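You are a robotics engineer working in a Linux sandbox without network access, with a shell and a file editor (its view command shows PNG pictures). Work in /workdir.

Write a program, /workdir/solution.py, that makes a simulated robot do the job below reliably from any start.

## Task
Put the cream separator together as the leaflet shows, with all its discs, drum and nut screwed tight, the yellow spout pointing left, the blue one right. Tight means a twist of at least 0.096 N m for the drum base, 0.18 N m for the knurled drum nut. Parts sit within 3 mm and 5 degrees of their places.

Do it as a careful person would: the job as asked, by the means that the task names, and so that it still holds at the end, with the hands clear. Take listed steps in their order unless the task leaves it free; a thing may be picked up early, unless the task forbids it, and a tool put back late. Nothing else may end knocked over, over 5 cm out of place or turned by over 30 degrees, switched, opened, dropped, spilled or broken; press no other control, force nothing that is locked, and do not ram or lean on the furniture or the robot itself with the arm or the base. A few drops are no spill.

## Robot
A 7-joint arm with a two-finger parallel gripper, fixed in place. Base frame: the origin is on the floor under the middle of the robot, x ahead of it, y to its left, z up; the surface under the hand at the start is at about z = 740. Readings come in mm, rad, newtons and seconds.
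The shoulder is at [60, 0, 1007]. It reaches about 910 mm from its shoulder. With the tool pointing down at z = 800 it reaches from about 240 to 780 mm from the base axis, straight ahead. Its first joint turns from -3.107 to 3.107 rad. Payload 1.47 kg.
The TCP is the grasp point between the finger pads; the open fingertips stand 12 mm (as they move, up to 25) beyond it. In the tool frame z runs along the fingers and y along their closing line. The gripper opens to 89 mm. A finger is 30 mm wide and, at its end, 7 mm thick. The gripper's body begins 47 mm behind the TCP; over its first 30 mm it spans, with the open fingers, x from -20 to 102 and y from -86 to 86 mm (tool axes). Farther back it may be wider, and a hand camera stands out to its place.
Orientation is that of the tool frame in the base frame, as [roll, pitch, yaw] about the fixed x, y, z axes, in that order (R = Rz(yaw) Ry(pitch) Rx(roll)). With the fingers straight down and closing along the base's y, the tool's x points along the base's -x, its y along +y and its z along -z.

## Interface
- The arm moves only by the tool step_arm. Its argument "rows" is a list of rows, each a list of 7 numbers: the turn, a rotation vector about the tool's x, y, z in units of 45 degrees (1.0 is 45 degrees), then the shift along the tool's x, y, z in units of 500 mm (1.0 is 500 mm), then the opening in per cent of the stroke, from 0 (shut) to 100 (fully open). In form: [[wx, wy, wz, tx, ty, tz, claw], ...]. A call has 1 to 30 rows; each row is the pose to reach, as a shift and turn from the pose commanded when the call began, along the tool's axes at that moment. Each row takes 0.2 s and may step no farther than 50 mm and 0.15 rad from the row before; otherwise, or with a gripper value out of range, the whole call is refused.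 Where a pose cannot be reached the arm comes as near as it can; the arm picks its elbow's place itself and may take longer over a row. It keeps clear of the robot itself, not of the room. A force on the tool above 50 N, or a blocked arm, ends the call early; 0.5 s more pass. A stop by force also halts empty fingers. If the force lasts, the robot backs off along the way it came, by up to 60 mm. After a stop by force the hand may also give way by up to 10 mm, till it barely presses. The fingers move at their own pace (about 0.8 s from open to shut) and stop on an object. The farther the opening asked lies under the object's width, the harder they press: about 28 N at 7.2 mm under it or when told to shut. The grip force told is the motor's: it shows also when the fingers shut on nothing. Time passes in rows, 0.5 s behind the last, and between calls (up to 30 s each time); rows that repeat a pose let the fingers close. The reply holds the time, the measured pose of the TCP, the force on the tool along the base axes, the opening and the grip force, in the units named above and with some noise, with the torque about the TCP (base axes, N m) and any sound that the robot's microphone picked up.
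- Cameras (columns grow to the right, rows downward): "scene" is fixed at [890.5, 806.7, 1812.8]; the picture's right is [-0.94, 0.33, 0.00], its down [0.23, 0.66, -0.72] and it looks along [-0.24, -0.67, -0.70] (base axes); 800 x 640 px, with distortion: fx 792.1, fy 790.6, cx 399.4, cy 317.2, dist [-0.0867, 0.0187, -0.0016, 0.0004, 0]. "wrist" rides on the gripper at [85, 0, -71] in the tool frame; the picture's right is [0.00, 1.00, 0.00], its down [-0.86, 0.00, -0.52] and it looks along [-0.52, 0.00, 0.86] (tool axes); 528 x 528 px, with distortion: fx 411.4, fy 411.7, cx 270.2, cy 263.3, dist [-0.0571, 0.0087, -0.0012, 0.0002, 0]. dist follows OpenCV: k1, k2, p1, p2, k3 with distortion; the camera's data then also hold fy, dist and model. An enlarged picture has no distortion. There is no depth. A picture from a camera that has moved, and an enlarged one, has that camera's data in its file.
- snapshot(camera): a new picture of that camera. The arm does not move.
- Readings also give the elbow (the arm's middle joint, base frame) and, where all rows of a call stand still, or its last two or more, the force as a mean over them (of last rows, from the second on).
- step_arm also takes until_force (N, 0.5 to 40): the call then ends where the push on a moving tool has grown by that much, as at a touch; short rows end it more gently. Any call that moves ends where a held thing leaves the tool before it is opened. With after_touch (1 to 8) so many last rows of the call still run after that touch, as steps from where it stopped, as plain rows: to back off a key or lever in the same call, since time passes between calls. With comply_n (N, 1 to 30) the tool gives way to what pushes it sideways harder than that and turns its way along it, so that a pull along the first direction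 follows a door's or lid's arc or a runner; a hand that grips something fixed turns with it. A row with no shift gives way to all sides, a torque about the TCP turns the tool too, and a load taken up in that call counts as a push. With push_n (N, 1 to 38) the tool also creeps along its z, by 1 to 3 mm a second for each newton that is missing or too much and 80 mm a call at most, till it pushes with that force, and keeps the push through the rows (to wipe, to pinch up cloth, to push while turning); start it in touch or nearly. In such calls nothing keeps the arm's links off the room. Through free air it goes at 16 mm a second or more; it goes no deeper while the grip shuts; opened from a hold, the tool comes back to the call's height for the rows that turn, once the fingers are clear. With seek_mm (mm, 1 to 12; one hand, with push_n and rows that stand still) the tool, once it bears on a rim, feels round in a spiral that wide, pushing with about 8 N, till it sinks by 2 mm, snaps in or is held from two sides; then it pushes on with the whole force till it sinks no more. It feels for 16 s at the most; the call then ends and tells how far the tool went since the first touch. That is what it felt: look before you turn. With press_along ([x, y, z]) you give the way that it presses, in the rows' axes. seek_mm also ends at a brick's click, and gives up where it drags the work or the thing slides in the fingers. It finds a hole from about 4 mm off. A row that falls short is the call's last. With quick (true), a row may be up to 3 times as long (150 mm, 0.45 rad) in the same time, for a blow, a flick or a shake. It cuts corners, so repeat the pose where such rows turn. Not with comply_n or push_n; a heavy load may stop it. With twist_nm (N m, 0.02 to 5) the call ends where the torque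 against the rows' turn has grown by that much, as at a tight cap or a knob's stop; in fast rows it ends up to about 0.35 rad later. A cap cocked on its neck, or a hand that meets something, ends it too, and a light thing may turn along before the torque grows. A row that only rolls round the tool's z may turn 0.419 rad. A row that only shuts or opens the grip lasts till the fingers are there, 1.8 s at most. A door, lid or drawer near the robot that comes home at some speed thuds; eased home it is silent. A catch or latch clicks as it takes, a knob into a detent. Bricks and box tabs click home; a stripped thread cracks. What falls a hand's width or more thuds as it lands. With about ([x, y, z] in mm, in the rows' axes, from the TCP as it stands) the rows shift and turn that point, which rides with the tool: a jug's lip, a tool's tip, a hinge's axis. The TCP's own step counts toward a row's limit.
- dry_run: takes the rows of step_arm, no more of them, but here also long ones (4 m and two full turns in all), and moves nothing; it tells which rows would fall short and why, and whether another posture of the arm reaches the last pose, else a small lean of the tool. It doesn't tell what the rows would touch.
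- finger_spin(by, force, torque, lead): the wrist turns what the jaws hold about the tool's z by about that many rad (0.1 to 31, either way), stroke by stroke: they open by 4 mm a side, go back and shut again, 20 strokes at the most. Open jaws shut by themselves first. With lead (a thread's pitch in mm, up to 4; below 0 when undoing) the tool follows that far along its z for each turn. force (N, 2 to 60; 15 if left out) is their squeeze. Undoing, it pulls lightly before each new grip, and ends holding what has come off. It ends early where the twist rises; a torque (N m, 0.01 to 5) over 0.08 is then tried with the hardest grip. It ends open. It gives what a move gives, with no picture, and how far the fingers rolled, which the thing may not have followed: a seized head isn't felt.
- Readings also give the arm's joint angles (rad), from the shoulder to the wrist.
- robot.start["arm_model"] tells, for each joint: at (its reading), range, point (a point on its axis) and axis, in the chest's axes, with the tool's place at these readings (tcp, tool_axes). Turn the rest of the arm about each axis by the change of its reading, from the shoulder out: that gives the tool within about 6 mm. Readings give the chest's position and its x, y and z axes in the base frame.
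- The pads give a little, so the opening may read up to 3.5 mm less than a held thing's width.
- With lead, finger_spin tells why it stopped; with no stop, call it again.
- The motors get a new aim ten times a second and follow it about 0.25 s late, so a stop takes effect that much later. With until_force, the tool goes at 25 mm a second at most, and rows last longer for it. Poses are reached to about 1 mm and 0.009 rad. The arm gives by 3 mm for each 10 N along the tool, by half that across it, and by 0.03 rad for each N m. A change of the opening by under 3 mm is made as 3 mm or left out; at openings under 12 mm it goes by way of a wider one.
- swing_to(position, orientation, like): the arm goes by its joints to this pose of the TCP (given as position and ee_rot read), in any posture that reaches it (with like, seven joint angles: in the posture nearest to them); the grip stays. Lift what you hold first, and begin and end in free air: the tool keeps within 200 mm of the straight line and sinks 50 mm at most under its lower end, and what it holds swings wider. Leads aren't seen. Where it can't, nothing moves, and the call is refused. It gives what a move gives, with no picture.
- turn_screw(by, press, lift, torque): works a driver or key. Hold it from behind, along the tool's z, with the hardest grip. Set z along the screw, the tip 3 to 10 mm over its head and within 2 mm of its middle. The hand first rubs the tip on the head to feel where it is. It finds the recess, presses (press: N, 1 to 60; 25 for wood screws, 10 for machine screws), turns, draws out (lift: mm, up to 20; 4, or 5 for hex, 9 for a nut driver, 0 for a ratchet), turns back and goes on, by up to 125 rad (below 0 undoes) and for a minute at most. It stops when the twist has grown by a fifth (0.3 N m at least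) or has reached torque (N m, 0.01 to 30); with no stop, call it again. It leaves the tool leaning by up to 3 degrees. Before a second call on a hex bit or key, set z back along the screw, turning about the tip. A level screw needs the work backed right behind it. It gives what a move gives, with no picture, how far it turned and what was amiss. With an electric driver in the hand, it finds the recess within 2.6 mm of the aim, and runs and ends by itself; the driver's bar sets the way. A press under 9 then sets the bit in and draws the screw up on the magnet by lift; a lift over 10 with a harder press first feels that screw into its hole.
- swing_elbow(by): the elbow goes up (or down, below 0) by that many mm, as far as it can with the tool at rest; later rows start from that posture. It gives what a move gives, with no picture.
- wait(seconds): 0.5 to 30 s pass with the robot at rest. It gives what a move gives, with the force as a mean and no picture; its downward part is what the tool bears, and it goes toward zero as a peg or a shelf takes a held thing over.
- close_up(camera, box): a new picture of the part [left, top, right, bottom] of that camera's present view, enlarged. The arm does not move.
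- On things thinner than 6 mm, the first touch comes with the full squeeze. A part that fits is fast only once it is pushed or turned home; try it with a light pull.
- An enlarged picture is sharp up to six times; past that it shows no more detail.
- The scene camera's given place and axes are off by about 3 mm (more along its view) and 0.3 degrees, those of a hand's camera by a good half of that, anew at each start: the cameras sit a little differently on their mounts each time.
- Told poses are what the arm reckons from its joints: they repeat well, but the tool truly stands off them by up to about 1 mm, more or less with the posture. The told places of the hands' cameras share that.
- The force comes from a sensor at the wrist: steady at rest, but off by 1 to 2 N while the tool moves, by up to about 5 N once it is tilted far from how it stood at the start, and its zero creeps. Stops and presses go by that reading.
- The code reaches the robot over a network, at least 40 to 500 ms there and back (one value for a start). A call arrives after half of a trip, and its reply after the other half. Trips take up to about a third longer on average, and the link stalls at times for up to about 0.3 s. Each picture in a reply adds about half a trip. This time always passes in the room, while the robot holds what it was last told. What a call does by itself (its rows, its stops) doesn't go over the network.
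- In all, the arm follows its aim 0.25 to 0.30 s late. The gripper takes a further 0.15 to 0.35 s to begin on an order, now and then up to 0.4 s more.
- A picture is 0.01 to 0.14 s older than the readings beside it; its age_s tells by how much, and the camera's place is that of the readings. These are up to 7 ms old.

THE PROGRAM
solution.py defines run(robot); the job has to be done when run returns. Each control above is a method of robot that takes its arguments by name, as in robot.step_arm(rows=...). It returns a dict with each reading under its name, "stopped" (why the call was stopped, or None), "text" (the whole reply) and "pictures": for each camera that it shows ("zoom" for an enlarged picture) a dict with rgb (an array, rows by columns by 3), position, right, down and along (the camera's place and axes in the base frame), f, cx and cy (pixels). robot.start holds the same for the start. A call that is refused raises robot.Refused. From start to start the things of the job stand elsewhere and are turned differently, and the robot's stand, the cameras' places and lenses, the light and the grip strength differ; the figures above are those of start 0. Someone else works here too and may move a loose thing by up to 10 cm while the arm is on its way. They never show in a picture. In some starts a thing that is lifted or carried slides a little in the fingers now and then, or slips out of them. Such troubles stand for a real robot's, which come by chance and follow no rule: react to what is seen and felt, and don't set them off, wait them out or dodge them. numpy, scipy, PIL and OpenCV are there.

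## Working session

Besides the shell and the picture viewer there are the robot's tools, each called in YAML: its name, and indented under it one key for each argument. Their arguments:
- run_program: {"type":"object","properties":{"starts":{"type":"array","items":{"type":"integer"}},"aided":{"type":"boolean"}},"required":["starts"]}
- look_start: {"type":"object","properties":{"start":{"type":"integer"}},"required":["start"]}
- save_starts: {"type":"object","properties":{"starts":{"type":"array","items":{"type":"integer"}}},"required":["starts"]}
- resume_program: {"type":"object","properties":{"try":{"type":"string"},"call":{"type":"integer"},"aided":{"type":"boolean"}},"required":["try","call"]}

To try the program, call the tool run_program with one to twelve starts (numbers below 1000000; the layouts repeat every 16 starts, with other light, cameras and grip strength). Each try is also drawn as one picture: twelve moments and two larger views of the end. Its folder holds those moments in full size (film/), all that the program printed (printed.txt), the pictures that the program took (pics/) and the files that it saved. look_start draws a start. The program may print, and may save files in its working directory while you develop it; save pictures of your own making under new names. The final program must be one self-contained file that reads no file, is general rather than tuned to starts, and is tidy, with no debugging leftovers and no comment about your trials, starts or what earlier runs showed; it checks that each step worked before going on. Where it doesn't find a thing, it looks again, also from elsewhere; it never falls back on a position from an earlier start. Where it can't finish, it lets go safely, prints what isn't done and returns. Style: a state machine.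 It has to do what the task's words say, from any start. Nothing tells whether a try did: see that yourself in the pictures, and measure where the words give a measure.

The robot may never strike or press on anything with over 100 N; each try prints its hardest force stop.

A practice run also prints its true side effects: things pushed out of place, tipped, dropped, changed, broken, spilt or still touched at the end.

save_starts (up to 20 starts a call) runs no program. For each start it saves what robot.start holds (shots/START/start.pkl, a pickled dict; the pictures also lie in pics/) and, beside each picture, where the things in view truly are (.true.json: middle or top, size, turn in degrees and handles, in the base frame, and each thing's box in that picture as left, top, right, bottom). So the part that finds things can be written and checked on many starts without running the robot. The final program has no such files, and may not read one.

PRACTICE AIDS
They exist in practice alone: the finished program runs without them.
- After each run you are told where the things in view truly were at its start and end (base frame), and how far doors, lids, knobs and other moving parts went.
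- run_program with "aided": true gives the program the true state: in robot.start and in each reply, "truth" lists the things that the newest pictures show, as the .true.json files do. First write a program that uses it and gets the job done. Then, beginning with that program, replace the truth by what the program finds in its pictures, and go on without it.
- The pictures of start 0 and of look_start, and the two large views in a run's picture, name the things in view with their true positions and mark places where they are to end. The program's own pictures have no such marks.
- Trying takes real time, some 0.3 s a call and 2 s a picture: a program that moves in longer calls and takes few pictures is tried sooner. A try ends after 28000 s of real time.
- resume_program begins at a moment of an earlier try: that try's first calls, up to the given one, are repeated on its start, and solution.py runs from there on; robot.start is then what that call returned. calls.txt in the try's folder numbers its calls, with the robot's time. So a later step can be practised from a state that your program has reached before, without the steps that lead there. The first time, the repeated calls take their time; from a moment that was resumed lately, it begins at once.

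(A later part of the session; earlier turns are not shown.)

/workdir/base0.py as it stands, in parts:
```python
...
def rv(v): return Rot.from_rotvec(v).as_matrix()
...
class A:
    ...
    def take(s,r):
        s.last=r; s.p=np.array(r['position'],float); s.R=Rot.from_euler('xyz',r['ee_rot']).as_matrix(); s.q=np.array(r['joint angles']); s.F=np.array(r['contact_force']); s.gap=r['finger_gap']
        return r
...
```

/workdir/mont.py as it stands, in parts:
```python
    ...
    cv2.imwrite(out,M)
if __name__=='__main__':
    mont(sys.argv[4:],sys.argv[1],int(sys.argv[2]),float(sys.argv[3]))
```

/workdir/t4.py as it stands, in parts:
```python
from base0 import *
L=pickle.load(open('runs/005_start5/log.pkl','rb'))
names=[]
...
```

View /workdir/v/a.png

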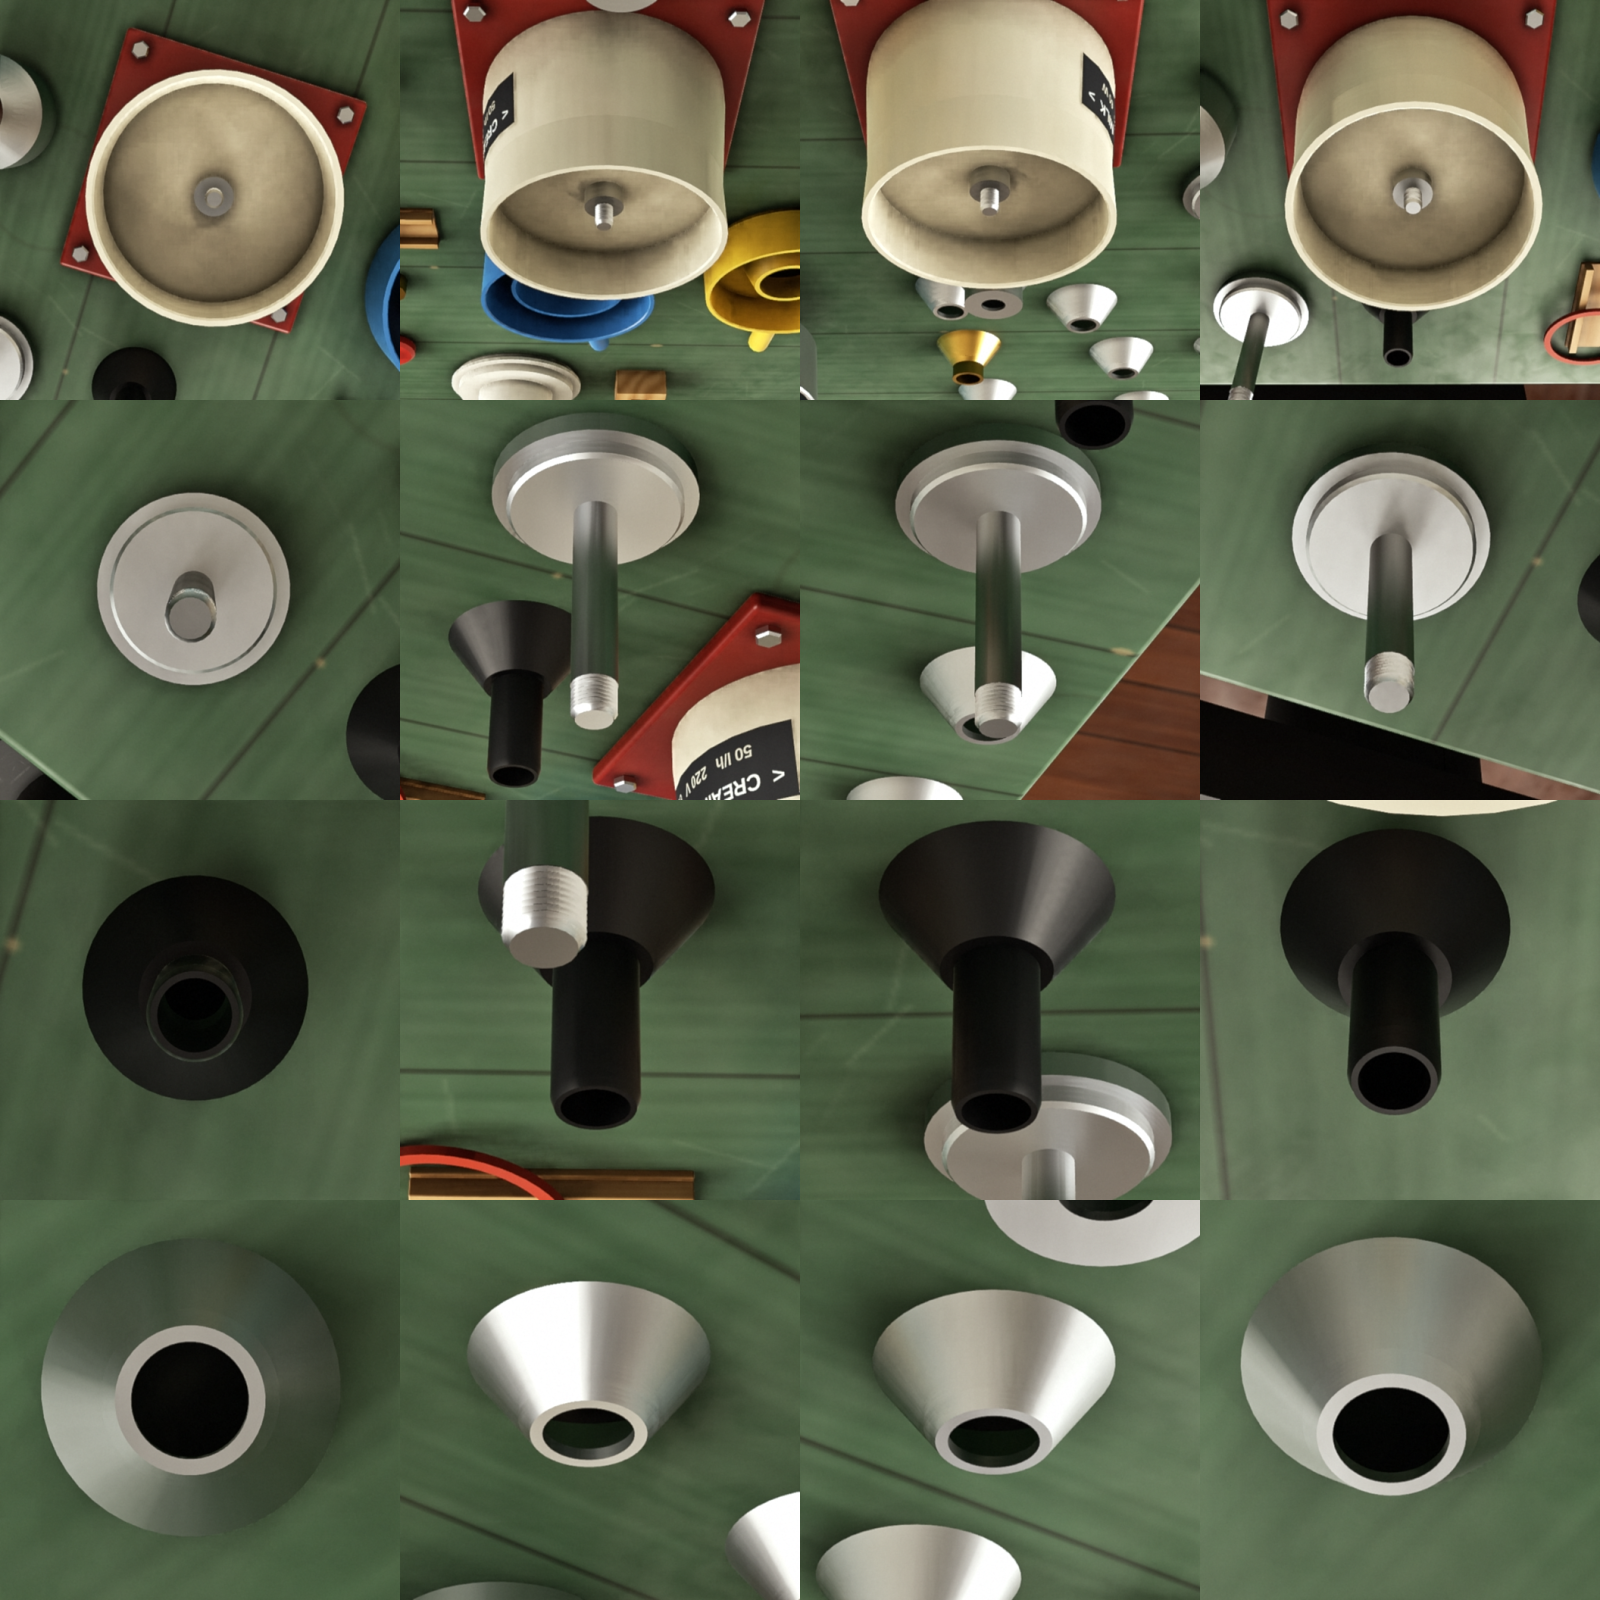

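View /workdir/v/b.png

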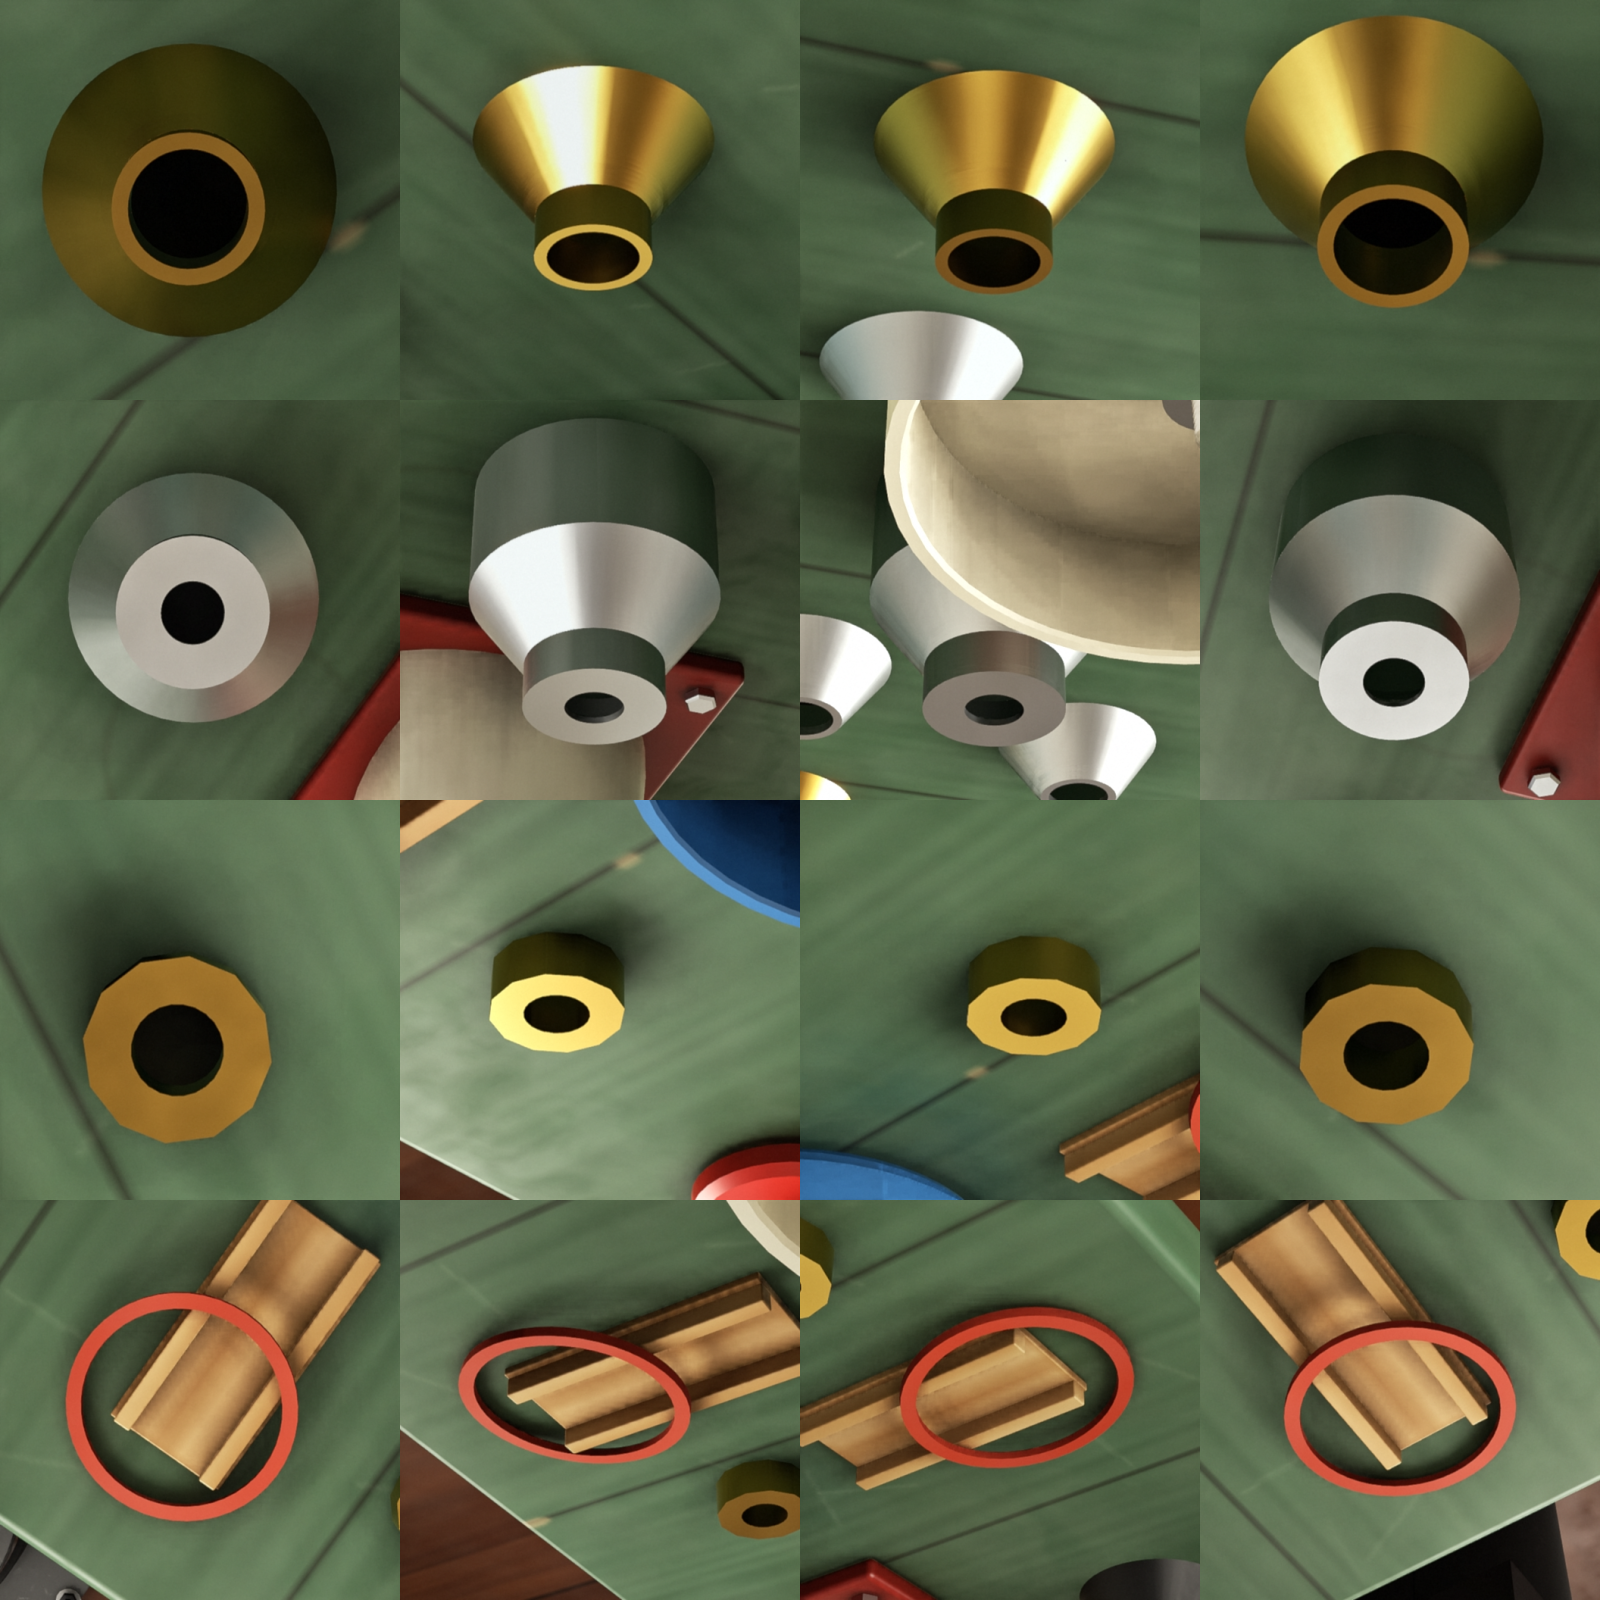

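View /workdir/v/c.png

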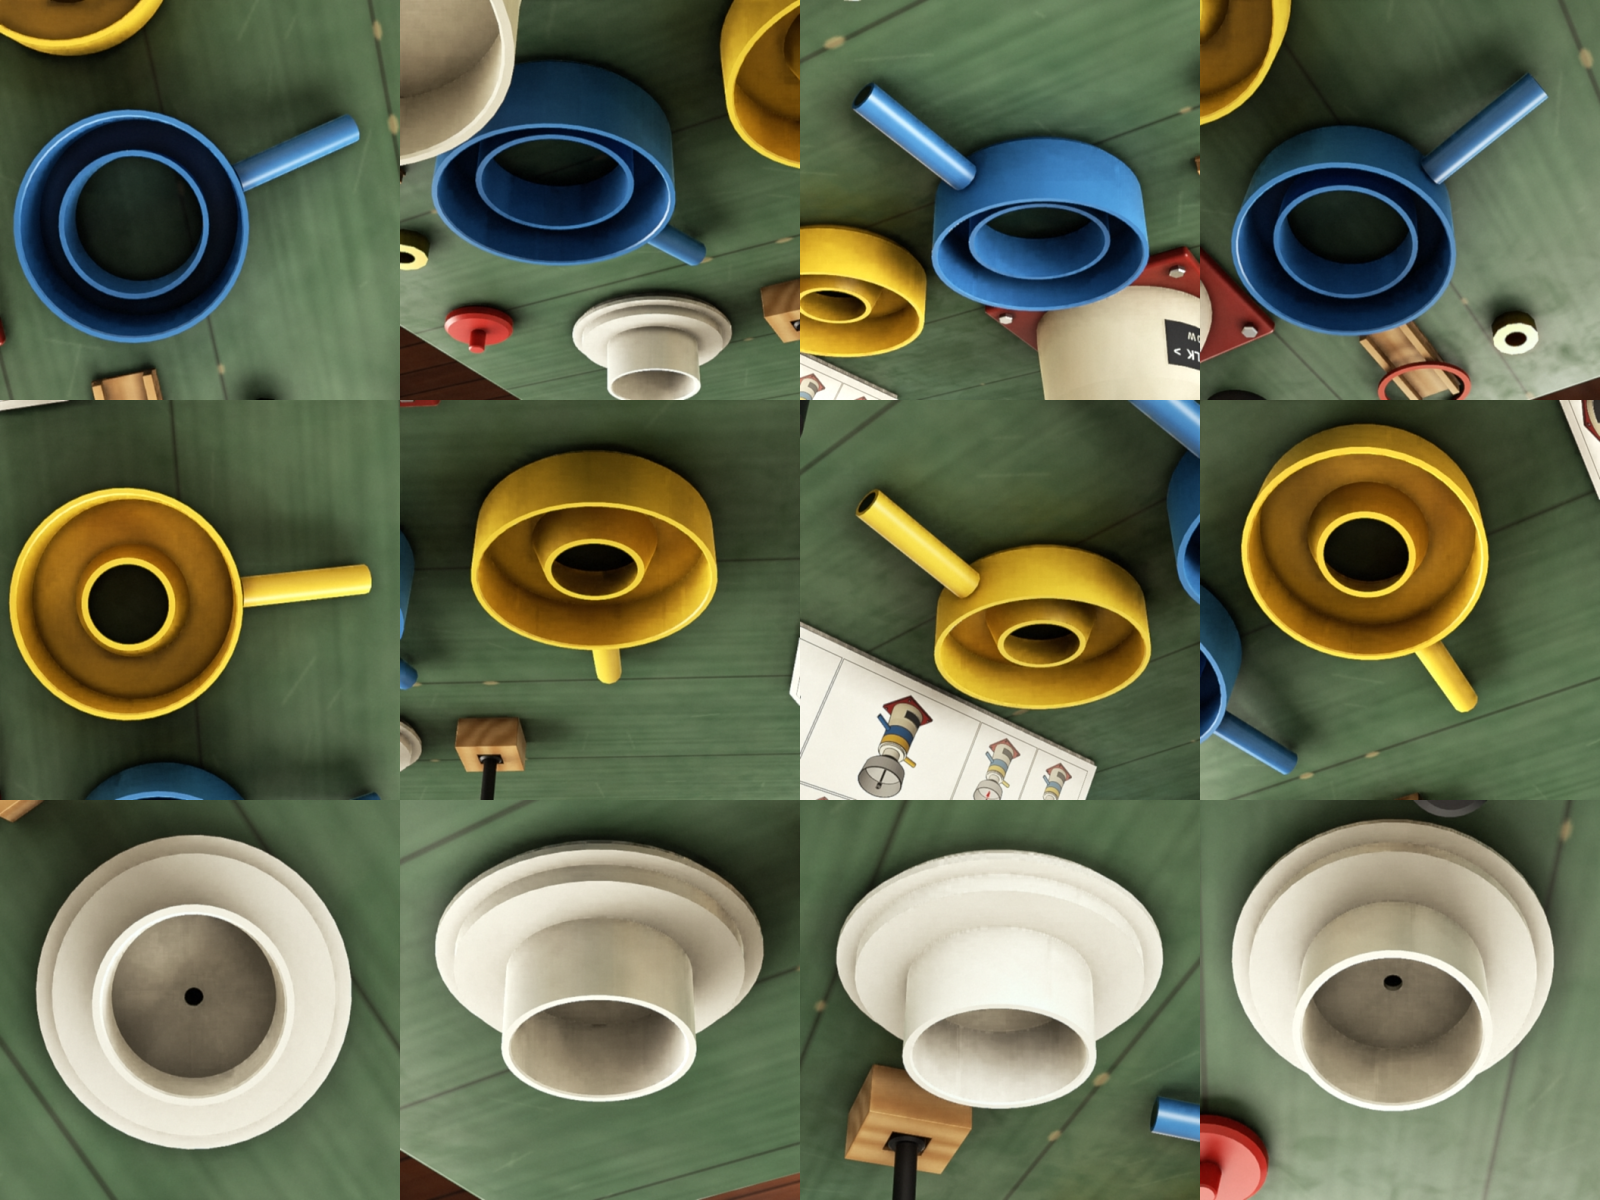

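View /workdir/v/d.png

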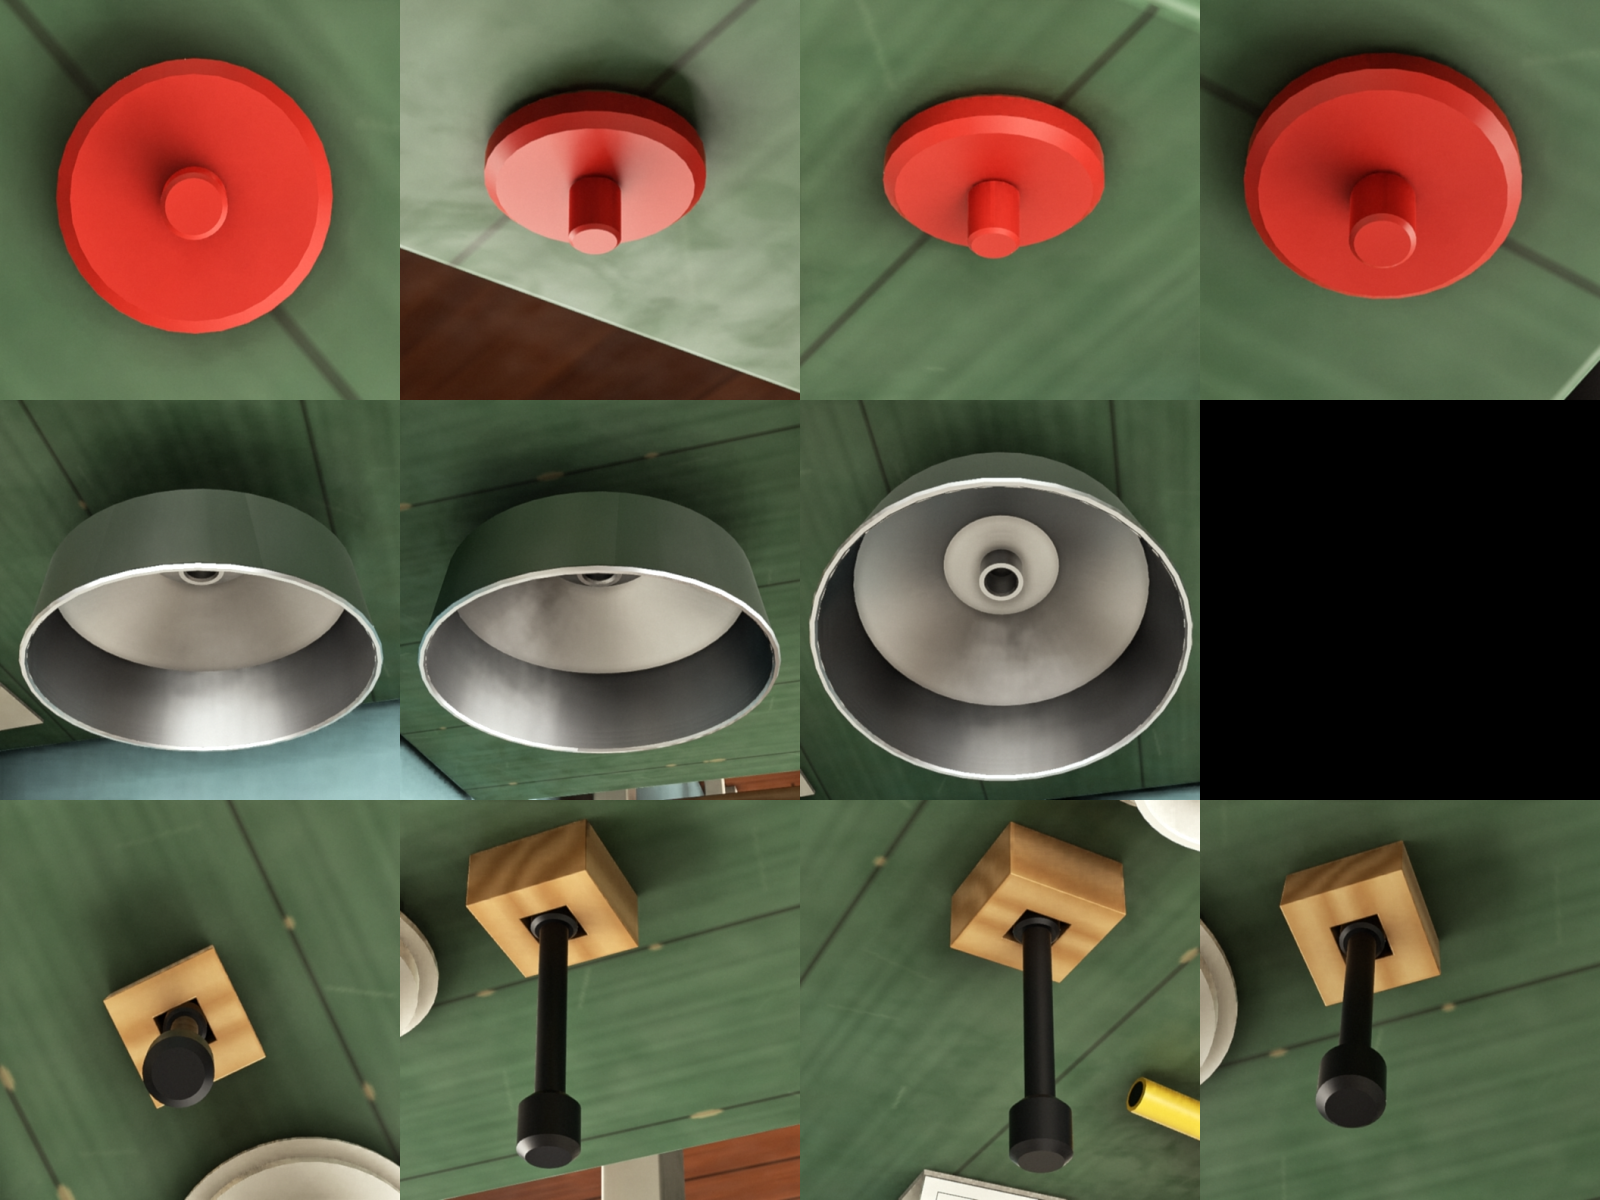

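```bash
cd /workdir && cat > t5.py <<'EOF'
from base0 import *
from scipy.optimize import least_squares
from scipy.ndimage import map_coordinates, maximum_filter
L=pickle.load(open('runs/005_start5/log.pkl','rb'))
G=dict(housing=[495,-1,63,860],base=[329,108,6,838],cone=[339,-1,8.3,806],disc=[429,278,11.2,763.5],brass=[533,361,11.2,775.5],cover=[501,142,20,817],nut=[328,-258,8,754],blue=[475,-200,42,783],yellow=[649,-195,23,775],chamber=[419,-453,38,794],float=[298,-374,28,749],bowl=[746,253,99,842],plug=[560,-466,8,862])
def proj(l,X,he):
    pic=l['pic']; Rc=np.array([pic['right'],pic['down'],pic['along']]).T
    c=pic['position']+l['R']@he[:3]; Rc=Rc@rv(he[3:6]/1000)
    Y=(X-c)@Rc
    return Y[...,:2]/Y[...,2:]*pic['f']+[pic['cx'],pic['cy']]
for l in L:
    im=cv2.GaussianBlur(np.sqrt(l['pic']['rgb'].astype(np.float32)+4),(0,0),1.3)
    l['gx']=cv2.Sobel(im,cv2.CV_32F,1,0)/8; l['gy']=cv2.Sobel(im,cv2.CV_32F,0,1)/8
th=np.linspace(0,2*np.pi,90,endpoint=False); U=np.c_[np.cos(th),np.sin(th),0*th]
def circ(g): return np.array([g[0],g[1],g[3]])+g[2]*U
def normals(P):
    t=np.roll(P,-1,-2)-np.roll(P,1,-2); n=np.stack([t[...,1],-t[...,0]],-1); return n/np.linalg.norm(n,axis=-1,keepdims=True)
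def resp(l,P,n):
    sh=P.shape[:-1]; m=P.reshape(-1,P.shape[-2],2).astype(np.float32)
    gx=cv2.remap(l['gx'],m,None,cv2.INTER_LINEAR).reshape(*sh,3); gy=cv2.remap(l['gy'],m,None,cv2.INTER_LINEAR).reshape(*sh,3)
    return np.linalg.norm(gx*n[...,:1]+gy*n[...,1:],axis=-1)
if __name__=='__main__':
    he=np.zeros(6); obs=[]
    for n,g in G.items():
        for l in L:
            if l['tag']!=n: continue
            best=(0,)
            big=n in('housing','blue','yellow','bowl')
            for dr in np.arange(-2,2.1,0.25)*(2 if big else 0.5):
                P=proj(l,circ(np.array(g)+[0,0,dr,0]),he); nn=normals(P)
                k=l['pic']['f']/400; w=(14 if n in('housing','base','plug','nut') else 6)*k
                off=np.stack(np.meshgrid(np.arange(-w,w,1.0),np.arange(-w,w,1.0)),-1).reshape(-1,2)
                for o in np.array_split(off,1+len(off)//20000):
                    s=np.minimum(resp(l,P[None]+o[:,None],nn[None]),1.2).mean(1); i=s.argmax()
                    if s[i]>best[0]: best=(s[i],dr,o[i],P+o[i],nn)
            s,dr,o,P,nn=best
            ks=np.arange(-3,3.01,0.1); r=resp(l,P[None]+ks[:,None,None]*nn[None],nn[None]); E=P+ks[r.argmax(0)][:,None]*nn
            print(n,round(s,2),round(g[2]+dr,2),o/k)
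            obs.append((n,L.index(l) if 0 else [id(x) for x in L].index(id(l)),E,nn,g[2]+dr))
    pickle.dump(obs,open('v/obs.pkl','wb'))
EOF
time python3 t5.py | paste - - - -
```

```text
housing 1.2 65.5 [10.31 -3.08]	housing 1.03 65.5 [ 0.62 -2.59]	housing 0.96 67.0 [ -5.44 -10.08]	housing 1.12 66.5 [ 8.93 -9.79]
base 0.89 6.88 [-3.35  1.67]	base 0.95 6.38 [-2.92  1.15]	base 0.99 6.25 [-1.11  1.83]	base 0.94 6.25 [-3.95  2.55]
cone 1.19 8.43 [-0.65 -1.09]	cone 1.13 8.43 [-1.45 -0.48]	cone 1.13 8.43 [-2.43 -1.13]	cone 1.2 8.18 [-1.36 -1.15]
disc 1.2 11.08 [-1.89 -0.46]	disc 1.2 11.08 [-1.94 -0.64]	disc 1.2 10.95 [-1.78 -0.64]	disc 1.2 11.08 [-2.12 -0.44]
brass 1.2 11.2 [-2.07 -0.29]	brass 1.2 10.95 [-1.78 -0.64]	brass 1.2 11.08 [-1.94 -0.8 ]	brass 1.2 11.2 [-2.12 -0.44]
cover 0.97 20.5 [-1.98 -1.71]	cover 1.06 20.62 [-1.35 -0.96]	cover 0.9 20.5 [-2.51 -0.96]	cover 1.2 20.75 [-1.95 -1.44]
nut 1.2 8.0 [-5.56  9.38]	nut 1.2 7.75 [-9.45 -2.15]	nut 1.2 7.88 [ 5.81 -1.34]	nut 1.2 7.88 [-2.64  6.62]
blue 1.2 43.0 [-1.66 -3.83]	blue 1.2 44.0 [-0.94 -5.61]	blue 1.2 44.0 [-3.27 -4.83]	blue 1.2 43.5 [-2.93 -6.  ]
yellow 1.2 22.5 [-1.12 -2.75]	yellow 1.2 23.0 [-0.94 -4.05]	yellow 1.2 23.5 [-2.88 -2.88]	yellow 1.2 23.0 [-1.4  -3.95]
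chamber 0.63 37.5 [-3.13 -2.41]	chamber 1.11 37.88 [-0.83 -1.09]	chamber 0.81 37.75 [-2.38  0.72]	chamber 0.87 37.75 [-1.94 -2.28]
float 1.2 28.12 [-2.07 -2.25]	float 0.85 28.12 [-0.8  -0.97]	float 0.92 28.12 [-2.75  0.01]	float 1.14 28.12 [-3.13 -1.79]
bowl 1.19 101.5 [-1.33  0.23]	bowl 1.17 101.0 [-2.11  0.23]	bowl 1.17 97.0 [-1.91 -0.37]	plug 0.7 7.0 [-6.27  0.11]
plug 0.47 9.0 [-13.52  -2.85]	plug 0.67 8.0 [11.94  1.03]	plug 0.24 7.12 [  2.48 -14.  ]	
real	0m30.621s
user	0m29.932s
sys	0m4.104s
```

```bash
cd /workdir && cat > t6.py <<'EOF'
from t5 import *
obs=pickle.load(open('v/obs.pkl','rb'))
names=[n for n in G if n!='plug']
obs=[o for o in obs if o[0] in names]
def res(x):
    he=x[:6]; out=[he/np.array([2,2,2,3,3,3])*0.1]
    for n,i,E,nn,r in obs:
        k=names.index(n); l=L[i]
        P=proj(l,circ([x[6+3*k],x[7+3*k],r,x[8+3*k]]),he)
        out.append(((P-E)*nn).sum(1)*400/l['pic']['f'])
    return np.concatenate(out)
x0=np.r_[np.zeros(6),np.array([[G[n][0],G[n][1],G[n][3]] for n in names]).ravel()]
s=least_squares(res,x0,loss='cauchy',f_scale=0.2); he=s.x[:6]
print('he',he,np.median(np.abs(s.fun)))
C={n:s.x[6+3*k:9+3*k] for k,n in enumerate(names)}
C['plug']=np.array([566,-463,860.])
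for n in C: print(n,C[n])
pickle.dump((he,C),open('v/he.pkl','wb'))
def hough(n,c,rs,zs):
    S=np.zeros((len(zs),len(rs)))
    for l in L:
        if l['tag']!=n: continue
        for i,z in enumerate(zs):
            X=np.array([c[0],c[1],z])+rs[:,None,None]*U[None]
            P=proj(l,X,he); S[i]+=np.minimum(resp(l,P,normals(P)),0.35).mean(1)/0.35/4
    return S
# plug centre
best=(0,)
for x in np.arange(555,580,0.7):
  for y in np.arange(-478,-450,0.7):
    S=hough('plug',(x,y),np.array([7.5,8,8.5,11]),np.arange(850,875,0.8))
    if S.max()>best[0]: best=(S.max(),x,y)
print(best); C['plug'][:2]=best[1:]
ims=[]
for n,c in C.items():
    R=dict(housing=80,blue=70,yellow=70,chamber=70,bowl=105).get(n,42); H=dict(housing=135,base=110,cone=72,cover=82,bowl=108,plug=135).get(n,60)
    rs=np.arange(2,R,0.2); zs=np.arange(737,740+H,0.2)
    S=hough(n,c,rs,zs); M=maximum_filter(S,size=(9,5))
    pk=np.argwhere((S==M)&(S>0.3)); pk=sorted(pk,key=lambda p:-S[tuple(p)])[:14]
    print(n,' '.join(f"({rs[j]:.1f},{zs[i]-740:.1f}|{S[i,j]:.2f})" for i,j in pk))
EOF
time python3 t6.py
```

```text
he [-1.41  0.32  3.01 -2.14  3.92 -3.83] 0.19108046248083688
housing [498.39  -9.98 851.55]
base [327.79 108.47 840.19]
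cone [339.66  -1.72 805.51]
disc [428.93 277.94 763.3 ]
brass [532.91 360.93 775.29]
cover [501.69 142.41 816.08]
nut [ 322.   -251.41  752.66]
blue [ 476.45 -200.29  776.71]
yellow [ 650.28 -194.97  770.96]
chamber [ 421.22 -453.1   793.55]
float [ 299.53 -374.54  749.15]
bowl [746.56 253.27 842.29]
plug [ 566. -463.  860.]
(np.float64(0.5163535853569684), np.float64(555.0), np.float64(-451.40000000000043))
housing (4.0,102.4|0.97) (66.6,111.4|0.96) (61.6,110.6|0.95) (5.2,90.8|0.93) (11.0,89.8|0.92) (5.2,84.8|0.89) (63.4,112.2|0.89) (3.8,88.4|0.83) (5.2,97.4|0.82) (5.0,101.0|0.81) (13.8,79.8|0.80) (12.8,78.6|0.80) (5.0,94.6|0.80) (3.4,93.8|0.79)
base (38.0,8.4|0.95) (6.4,100.4|0.91) (32.4,13.4|0.90) (30.6,14.4|0.86) (7.6,86.4|0.82) (7.4,98.8|0.81) (8.2,86.8|0.81) (8.2,15.0|0.67) (8.0,91.6|0.65) (38.4,0.6|0.63) (5.2,84.8|0.63) (7.6,92.8|0.63) (6.6,92.2|0.63) (7.4,95.6|0.62)
cone (8.2,65.0|1.00) (8.4,65.0|1.00) (8.2,65.2|1.00) (8.4,65.2|1.00) (8.2,65.4|1.00) (8.4,65.4|1.00) (8.6,65.4|1.00) (8.2,65.6|1.00) (8.4,65.6|1.00) (8.4,65.8|1.00) (10.0,65.4|0.93) (30.8,-0.4|0.83) (14.4,23.2|0.67) (11.2,53.4|0.54)
disc (11.2,22.8|1.00) (11.4,22.8|1.00) (11.2,23.0|1.00) (11.4,23.0|1.00) (11.0,23.2|1.00) (11.2,23.2|1.00) (11.4,23.2|1.00) (11.0,23.4|1.00) (11.2,23.4|1.00) (11.4,23.4|1.00) (11.0,23.6|1.00) (11.2,23.6|1.00) (11.4,23.6|1.00) (11.0,23.8|1.00)
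brass (11.2,34.8|1.00) (11.0,35.0|1.00) (11.2,35.0|1.00) (11.4,35.0|1.00) (11.0,35.2|1.00) (11.2,35.2|1.00) (11.4,35.2|1.00) (11.6,35.2|1.00) (11.0,35.4|1.00) (11.2,35.4|1.00) (11.4,35.4|1.00) (11.6,35.4|1.00) (14.4,35.4|1.00) (11.0,35.6|1.00)
cover (8.4,75.6|1.00) (8.2,75.8|1.00) (8.4,75.8|1.00) (8.6,75.8|1.00) (8.0,76.0|1.00) (8.2,76.0|1.00) (8.4,76.0|1.00) (8.6,76.0|1.00) (8.0,76.2|1.00) (8.2,76.2|1.00) (8.4,76.2|1.00) (8.6,76.2|1.00) (8.0,76.4|1.00) (8.2,76.4|1.00)
nut (8.0,12.2|1.00) (8.2,12.2|1.00) (8.0,12.4|1.00) (8.2,12.4|1.00) (8.0,12.6|1.00) (8.2,12.6|1.00) (8.0,12.8|1.00) (8.2,12.8|1.00) (8.0,13.0|1.00) (8.2,13.0|1.00) (16.6,12.4|0.99) (16.8,0.0|0.62) (6.4,14.4|0.47) (17.0,6.4|0.45)
blue (43.6,35.8|1.00) (43.4,36.0|1.00) (43.6,36.0|1.00) (43.8,36.0|1.00) (43.0,36.2|1.00) (43.2,36.2|1.00) (43.4,36.2|1.00) (43.6,36.2|1.00) (43.8,36.2|1.00) (44.0,36.2|1.00) (44.2,36.2|1.00) (43.0,36.4|1.00) (43.2,36.4|1.00) (43.4,36.4|1.00)
yellow (23.4,29.4|1.00) (23.2,29.6|1.00) (23.4,29.6|1.00) (23.6,29.6|1.00) (23.0,29.8|1.00) (23.2,29.8|1.00) (23.4,29.8|1.00) (23.6,29.8|1.00) (23.8,29.8|1.00) (22.8,30.0|1.00) (23.0,30.0|1.00) (23.2,30.0|1.00) (23.4,30.0|1.00) (23.6,30.0|1.00)
chamber (33.4,53.0|0.90) (66.4,10.4|0.87) (66.8,8.2|0.86) (37.4,53.8|0.85) (37.0,55.0|0.85) (3.4,28.0|0.66) (58.0,18.0|0.66) (67.2,3.2|0.60) (64.6,16.2|0.58) (37.4,18.4|0.55) (3.6,17.4|0.52) (37.6,50.4|0.52) (34.0,17.8|0.52) (3.2,19.4|0.52)
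float (27.8,9.2|0.96) (6.6,26.6|0.87) (5.4,27.6|0.86) (24.8,11.8|0.81) (28.2,3.8|0.73) (6.4,11.4|0.68) (6.8,13.4|0.66) (28.2,1.0|0.58) (5.4,25.6|0.58) (7.0,19.8|0.56) (6.8,18.0|0.54) (6.2,20.2|0.53) (3.6,6.0|0.45) (5.0,5.0|0.45)
bowl (100.4,102.4|0.75) (96.2,101.8|0.74) (99.6,103.6|0.74) (99.2,99.6|0.73) (98.4,100.4|0.72) (97.6,104.4|0.72) (97.2,101.4|0.72) (9.2,29.2|0.71) (12.6,31.4|0.69) (10.4,31.6|0.69) (8.8,34.0|0.68) (7.0,32.6|0.68) (7.8,34.8|0.67) (8.0,29.8|0.66)
plug (2.4,17.8|0.70) (2.0,20.2|0.69) (2.6,21.4|0.67) (4.8,23.4|0.64) (6.4,27.6|0.61) (6.0,30.8|0.61) (2.2,26.0|0.61) (2.0,13.2|0.59) (2.0,29.2|0.54) (7.8,122.0|0.52) (2.8,29.4|0.52) (9.0,31.4|0.51) (3.2,9.2|0.50) (2.0,65.6|0.50)
real	1m16.264s
user	1m18.358s
sys	0m0.450s
```

```bash
cd /workdir && cat > t7.py <<'EOF'
from t5 import *
he,C=pickle.load(open('v/he.pkl','rb'))
obs=pickle.load(open('v/obs.pkl','rb'))
sh={}
for n,i,E,nn,r in obs:
    if n=='plug': continue
    P=proj(L[i],circ([C[n][0],C[n][1],r,C[n][2]]),he)
    sh[i]=least_squares(lambda o:((P+o-E)*nn).sum(1),[0,0],loss='cauchy').x
def hough(n,c,rs,zs):
    S=np.zeros((len(zs),len(rs)))
    for k,l in enumerate(L):
        if l['tag']!=n: continue
        for i,z in enumerate(zs):
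            X=np.array([c[0],c[1],z])+rs[:,None,None]*U[None]
            P=proj(l,X,he)+sh.get(k,0); S[i]+=np.log1p(resp(l,P,normals(P))/0.1).mean(1)/4
    return S
for n,c in C.items():
    if n=='plug': continue
    R=dict(housing=80,blue=70,yellow=70,chamber=70,bowl=105).get(n,42); H=dict(housing=135,base=110,cone=72,cover=82,bowl=108,plug=135).get(n,60)
    rs=np.arange(3,R,0.1); zs=np.arange(737,740+H,0.2)
    S=hough(n,c,rs,zs); M=maximum_filter(S,size=(21,17))
    pk=np.argwhere((S==M)); pk=sorted(pk,key=lambda p:-S[tuple(p)])[:12]
    print(n,' '.join(f"({rs[j]:.1f},{zs[i]-740:.1f}|{S[i,j]:.2f})" for i,j in pk))
# plug & plate by triangulation of hand-read pixels
def ray(l,u,v):
    pic=l['pic']; Rc=np.array([pic['right'],pic['down'],pic['along']]).T@rv(he[3:6]/1000); c=pic['position']+l['R']@he[:3]
    k=pic['rgb'].shape[0]/400
    d=Rc@np.array([(u*k-pic['cx'])/pic['f'],(v*k-pic['cy'])/pic['f'],1]); return c,d/np.linalg.norm(d)
def tri(n,pts):
    ls=[l for l in L if l['tag']==n]; A=0;b=0
    for l,p in zip(ls,pts):
        if p is None: continue
        c,d=ray(l,*p); M=np.eye(3)-np.outer(d,d); A=A+M;b=b+M@c
    X=np.linalg.solve(A,b); 
    return X,[round(np.linalg.norm(X-l['pic']['position'])/l['pic']['f']*l['pic']['rgb'].shape[0]/400,3) for l in ls]
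print('plugtop',tri('plug',[(178,273),(149,355),(240,360),(150,304)]))
print('block top',tri('plug',[(184,227),(153,121),(238,128),(161,141)]))
print('blue tip',tri('blue',[(354,127),None,(66,99),(336,85)]))
print('yellow tip',tri('yellow',[(370,179),None,(68,103),(268,305)]))
print('yellow root',tri('yellow',[(243,192),None,(168,187),None]))
l=[l for l in L if l['tag']=='housing'][0]
for u,v in [(130,27),(368,100),(291,333),(61,264),(140,49),(346,115),(80,254)]:
    c,d=ray(l,u,v); print(c+d*(748-c[2])/d[2]-C['housing'],c+d*(752-c[2])/d[2]-C['housing'])
print(tri('housing',[(140,49),(338,18),None,(89,19)]))
l=[l for l in L if l['tag']=='ring'][0]
for u,v in [(112,214),(214,291),(381,62),(130,226),(199,276)]:
    c,d=ray(l,u,v); print(c+d*(750-c[2])/d[2])
EOF
time python3 t7.py
```

```text
housing (66.7,111.2|2.70) (62.2,110.2|2.18) (5.1,90.2|2.06) (3.9,102.4|1.99) (67.6,106.8|1.86) (11.0,89.4|1.76) (60.3,115.4|1.73) (5.1,84.6|1.73) (5.3,96.8|1.67) (72.6,9.6|1.56) (9.4,93.4|1.50) (11.4,79.0|1.49)
base (37.9,7.8|2.82) (6.4,100.2|2.31) (8.1,87.4|2.15) (32.4,13.2|2.09) (30.7,14.6|1.98) (38.4,0.8|1.62) (8.1,14.8|1.49) (8.2,80.2|1.45) (32.7,8.4|1.30) (8.4,27.4|1.28) (31.5,6.8|1.22) (33.3,3.0|1.21)
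cone (8.3,65.4|2.80) (9.9,65.4|2.26) (30.7,-0.2|2.05) (14.4,23.2|1.59) (11.3,53.2|1.16) (11.2,56.6|1.15) (11.2,40.0|1.09) (11.0,20.2|1.03) (11.2,28.2|1.00) (11.2,33.4|0.99) (11.1,23.4|0.97) (3.4,69.4|0.96)
disc (11.2,23.4|3.61) (14.5,23.4|2.51) (30.8,-0.2|1.92) (3.0,29.2|1.16) (3.0,31.4|1.10) (4.2,30.0|1.10) (3.8,17.6|1.08) (8.0,28.0|1.07) (17.4,19.0|0.98) (4.5,12.8|0.92) (10.2,34.0|0.92) (9.7,36.8|0.92)
brass (11.3,35.2|3.36) (14.4,35.2|2.69) (30.7,-0.2|2.01) (14.5,23.6|1.74) (11.1,20.6|1.56) (3.0,26.4|1.06) (13.6,16.2|1.02) (3.0,14.8|1.00) (3.9,40.4|0.98) (4.2,30.0|0.97) (5.3,28.6|0.97) (3.0,43.4|0.95)
cover (8.3,76.2|3.48) (20.4,76.0|2.68) (37.3,38.6|1.97) (20.1,62.2|1.67) (8.3,68.0|1.20) (3.0,79.8|1.10) (3.0,72.2|0.99) (5.6,40.0|0.99) (10.9,55.8|0.99) (6.9,53.0|0.97) (3.4,69.2|0.95) (7.6,58.0|0.93)
nut (8.1,12.6|3.43) (16.6,12.6|2.64) (16.5,-0.4|1.30) (7.7,5.6|1.16) (5.1,3.8|1.06) (7.5,19.2|1.03) (17.0,6.2|1.00) (3.2,16.4|0.97) (3.0,8.6|0.96) (4.2,15.6|0.96) (4.9,21.0|0.96) (3.0,19.8|0.92)
blue (43.9,36.6|3.33) (62.2,48.0|2.98) (40.3,36.6|2.77) (66.1,48.6|2.60) (40.3,6.8|1.86) (66.8,7.8|1.67) (60.0,43.2|1.60) (67.3,30.4|1.54) (56.0,55.0|1.53) (64.0,3.6|1.53) (44.5,20.2|1.52) (67.3,22.4|1.51)
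yellow (23.4,30.8|3.47) (66.1,40.8|2.95) (27.5,30.8|2.88) (62.1,40.0|2.64) (65.3,5.0|1.95) (26.6,11.2|1.67) (68.0,2.8|1.59) (31.3,7.6|1.57) (32.6,18.0|1.57) (33.1,5.6|1.57) (67.3,24.8|1.56) (35.4,11.4|1.55)
chamber (66.1,9.8|2.54) (33.5,52.8|2.28) (37.3,53.6|2.26) (3.6,17.8|1.66) (3.0,28.0|1.60) (58.1,17.8|1.41) (33.7,17.8|1.26) (34.0,14.8|1.25) (63.3,22.6|1.21) (37.7,18.4|1.09) (62.9,14.2|1.07) (59.8,-1.0|1.05)
float (27.8,9.2|2.23) (6.6,27.0|1.88) (5.4,28.0|1.83) (24.8,12.0|1.66) (28.0,3.2|1.49) (6.4,11.8|1.38) (6.6,19.6|1.17) (27.1,13.8|0.98) (4.7,5.0|0.89) (3.7,5.8|0.88) (5.9,4.2|0.86) (24.8,-2.4|0.84)
bowl (100.6,102.4|2.05) (10.3,30.0|1.99) (99.0,100.0|1.94) (96.0,102.0|1.93) (97.3,104.2|1.87) (91.1,46.4|1.69) (4.8,31.6|1.61) (13.4,31.0|1.53) (4.8,25.8|1.44) (4.4,37.0|1.30) (88.4,49.2|1.26) (6.6,38.6|1.26)
plugtop (array([ 549.42, -454.97,  864.59]), [np.float64(0.302), np.float64(0.342), np.float64(0.344), np.float64(0.314)])
block top (array([ 549.2 , -455.04,  764.44]), [np.float64(0.412), np.float64(0.387), np.float64(0.388), np.float64(0.399)])
blue tip (array([ 504.62, -341.3 ,  753.03]), [np.float64(0.647), np.float64(0.701), np.float64(0.545), np.float64(0.582)])
yellow tip (array([ 652.28, -341.2 ,  753.54]), [np.float64(0.645), np.float64(0.722), np.float64(0.538), np.float64(0.722)])
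yellow root (array([ 651.16, -263.  ,  764.27]), [np.float64(0.602), np.float64(0.629), np.float64(0.58), np.float64(0.626)])
[  84.43   82.5  -103.55] [ 83.91  81.89 -99.55]
[  86.58  -84.43 -103.55] [ 86.04 -83.45 -99.55]
[ -82.59  -85.77 -103.55] [-81.51 -84.78 -99.55]
[ -83.44   81.92 -103.55] [-82.35  81.31 -99.55]
[  72.7    72.01 -103.55] [ 72.29  71.49 -99.55]
[  72.64  -73.51 -103.55] [ 72.23 -72.63 -99.55]
[ -72.75   71.34 -103.55] [-71.77  70.83 -99.55]
(array([569.85,  61.42, 752.88]), [np.float64(0.688), np.float64(0.566), np.float64(0.675), np.float64(0.618)])
[ 284.51 -144.45  750.  ]
[ 283.06 -185.81  750.  ]
[ 373.72 -186.12  750.  ]
[ 284.68 -151.4   750.  ]
[ 284.26 -178.98  750.  ]
real	1m43.100s
user	1m37.901s
sys	0m4.611s
```

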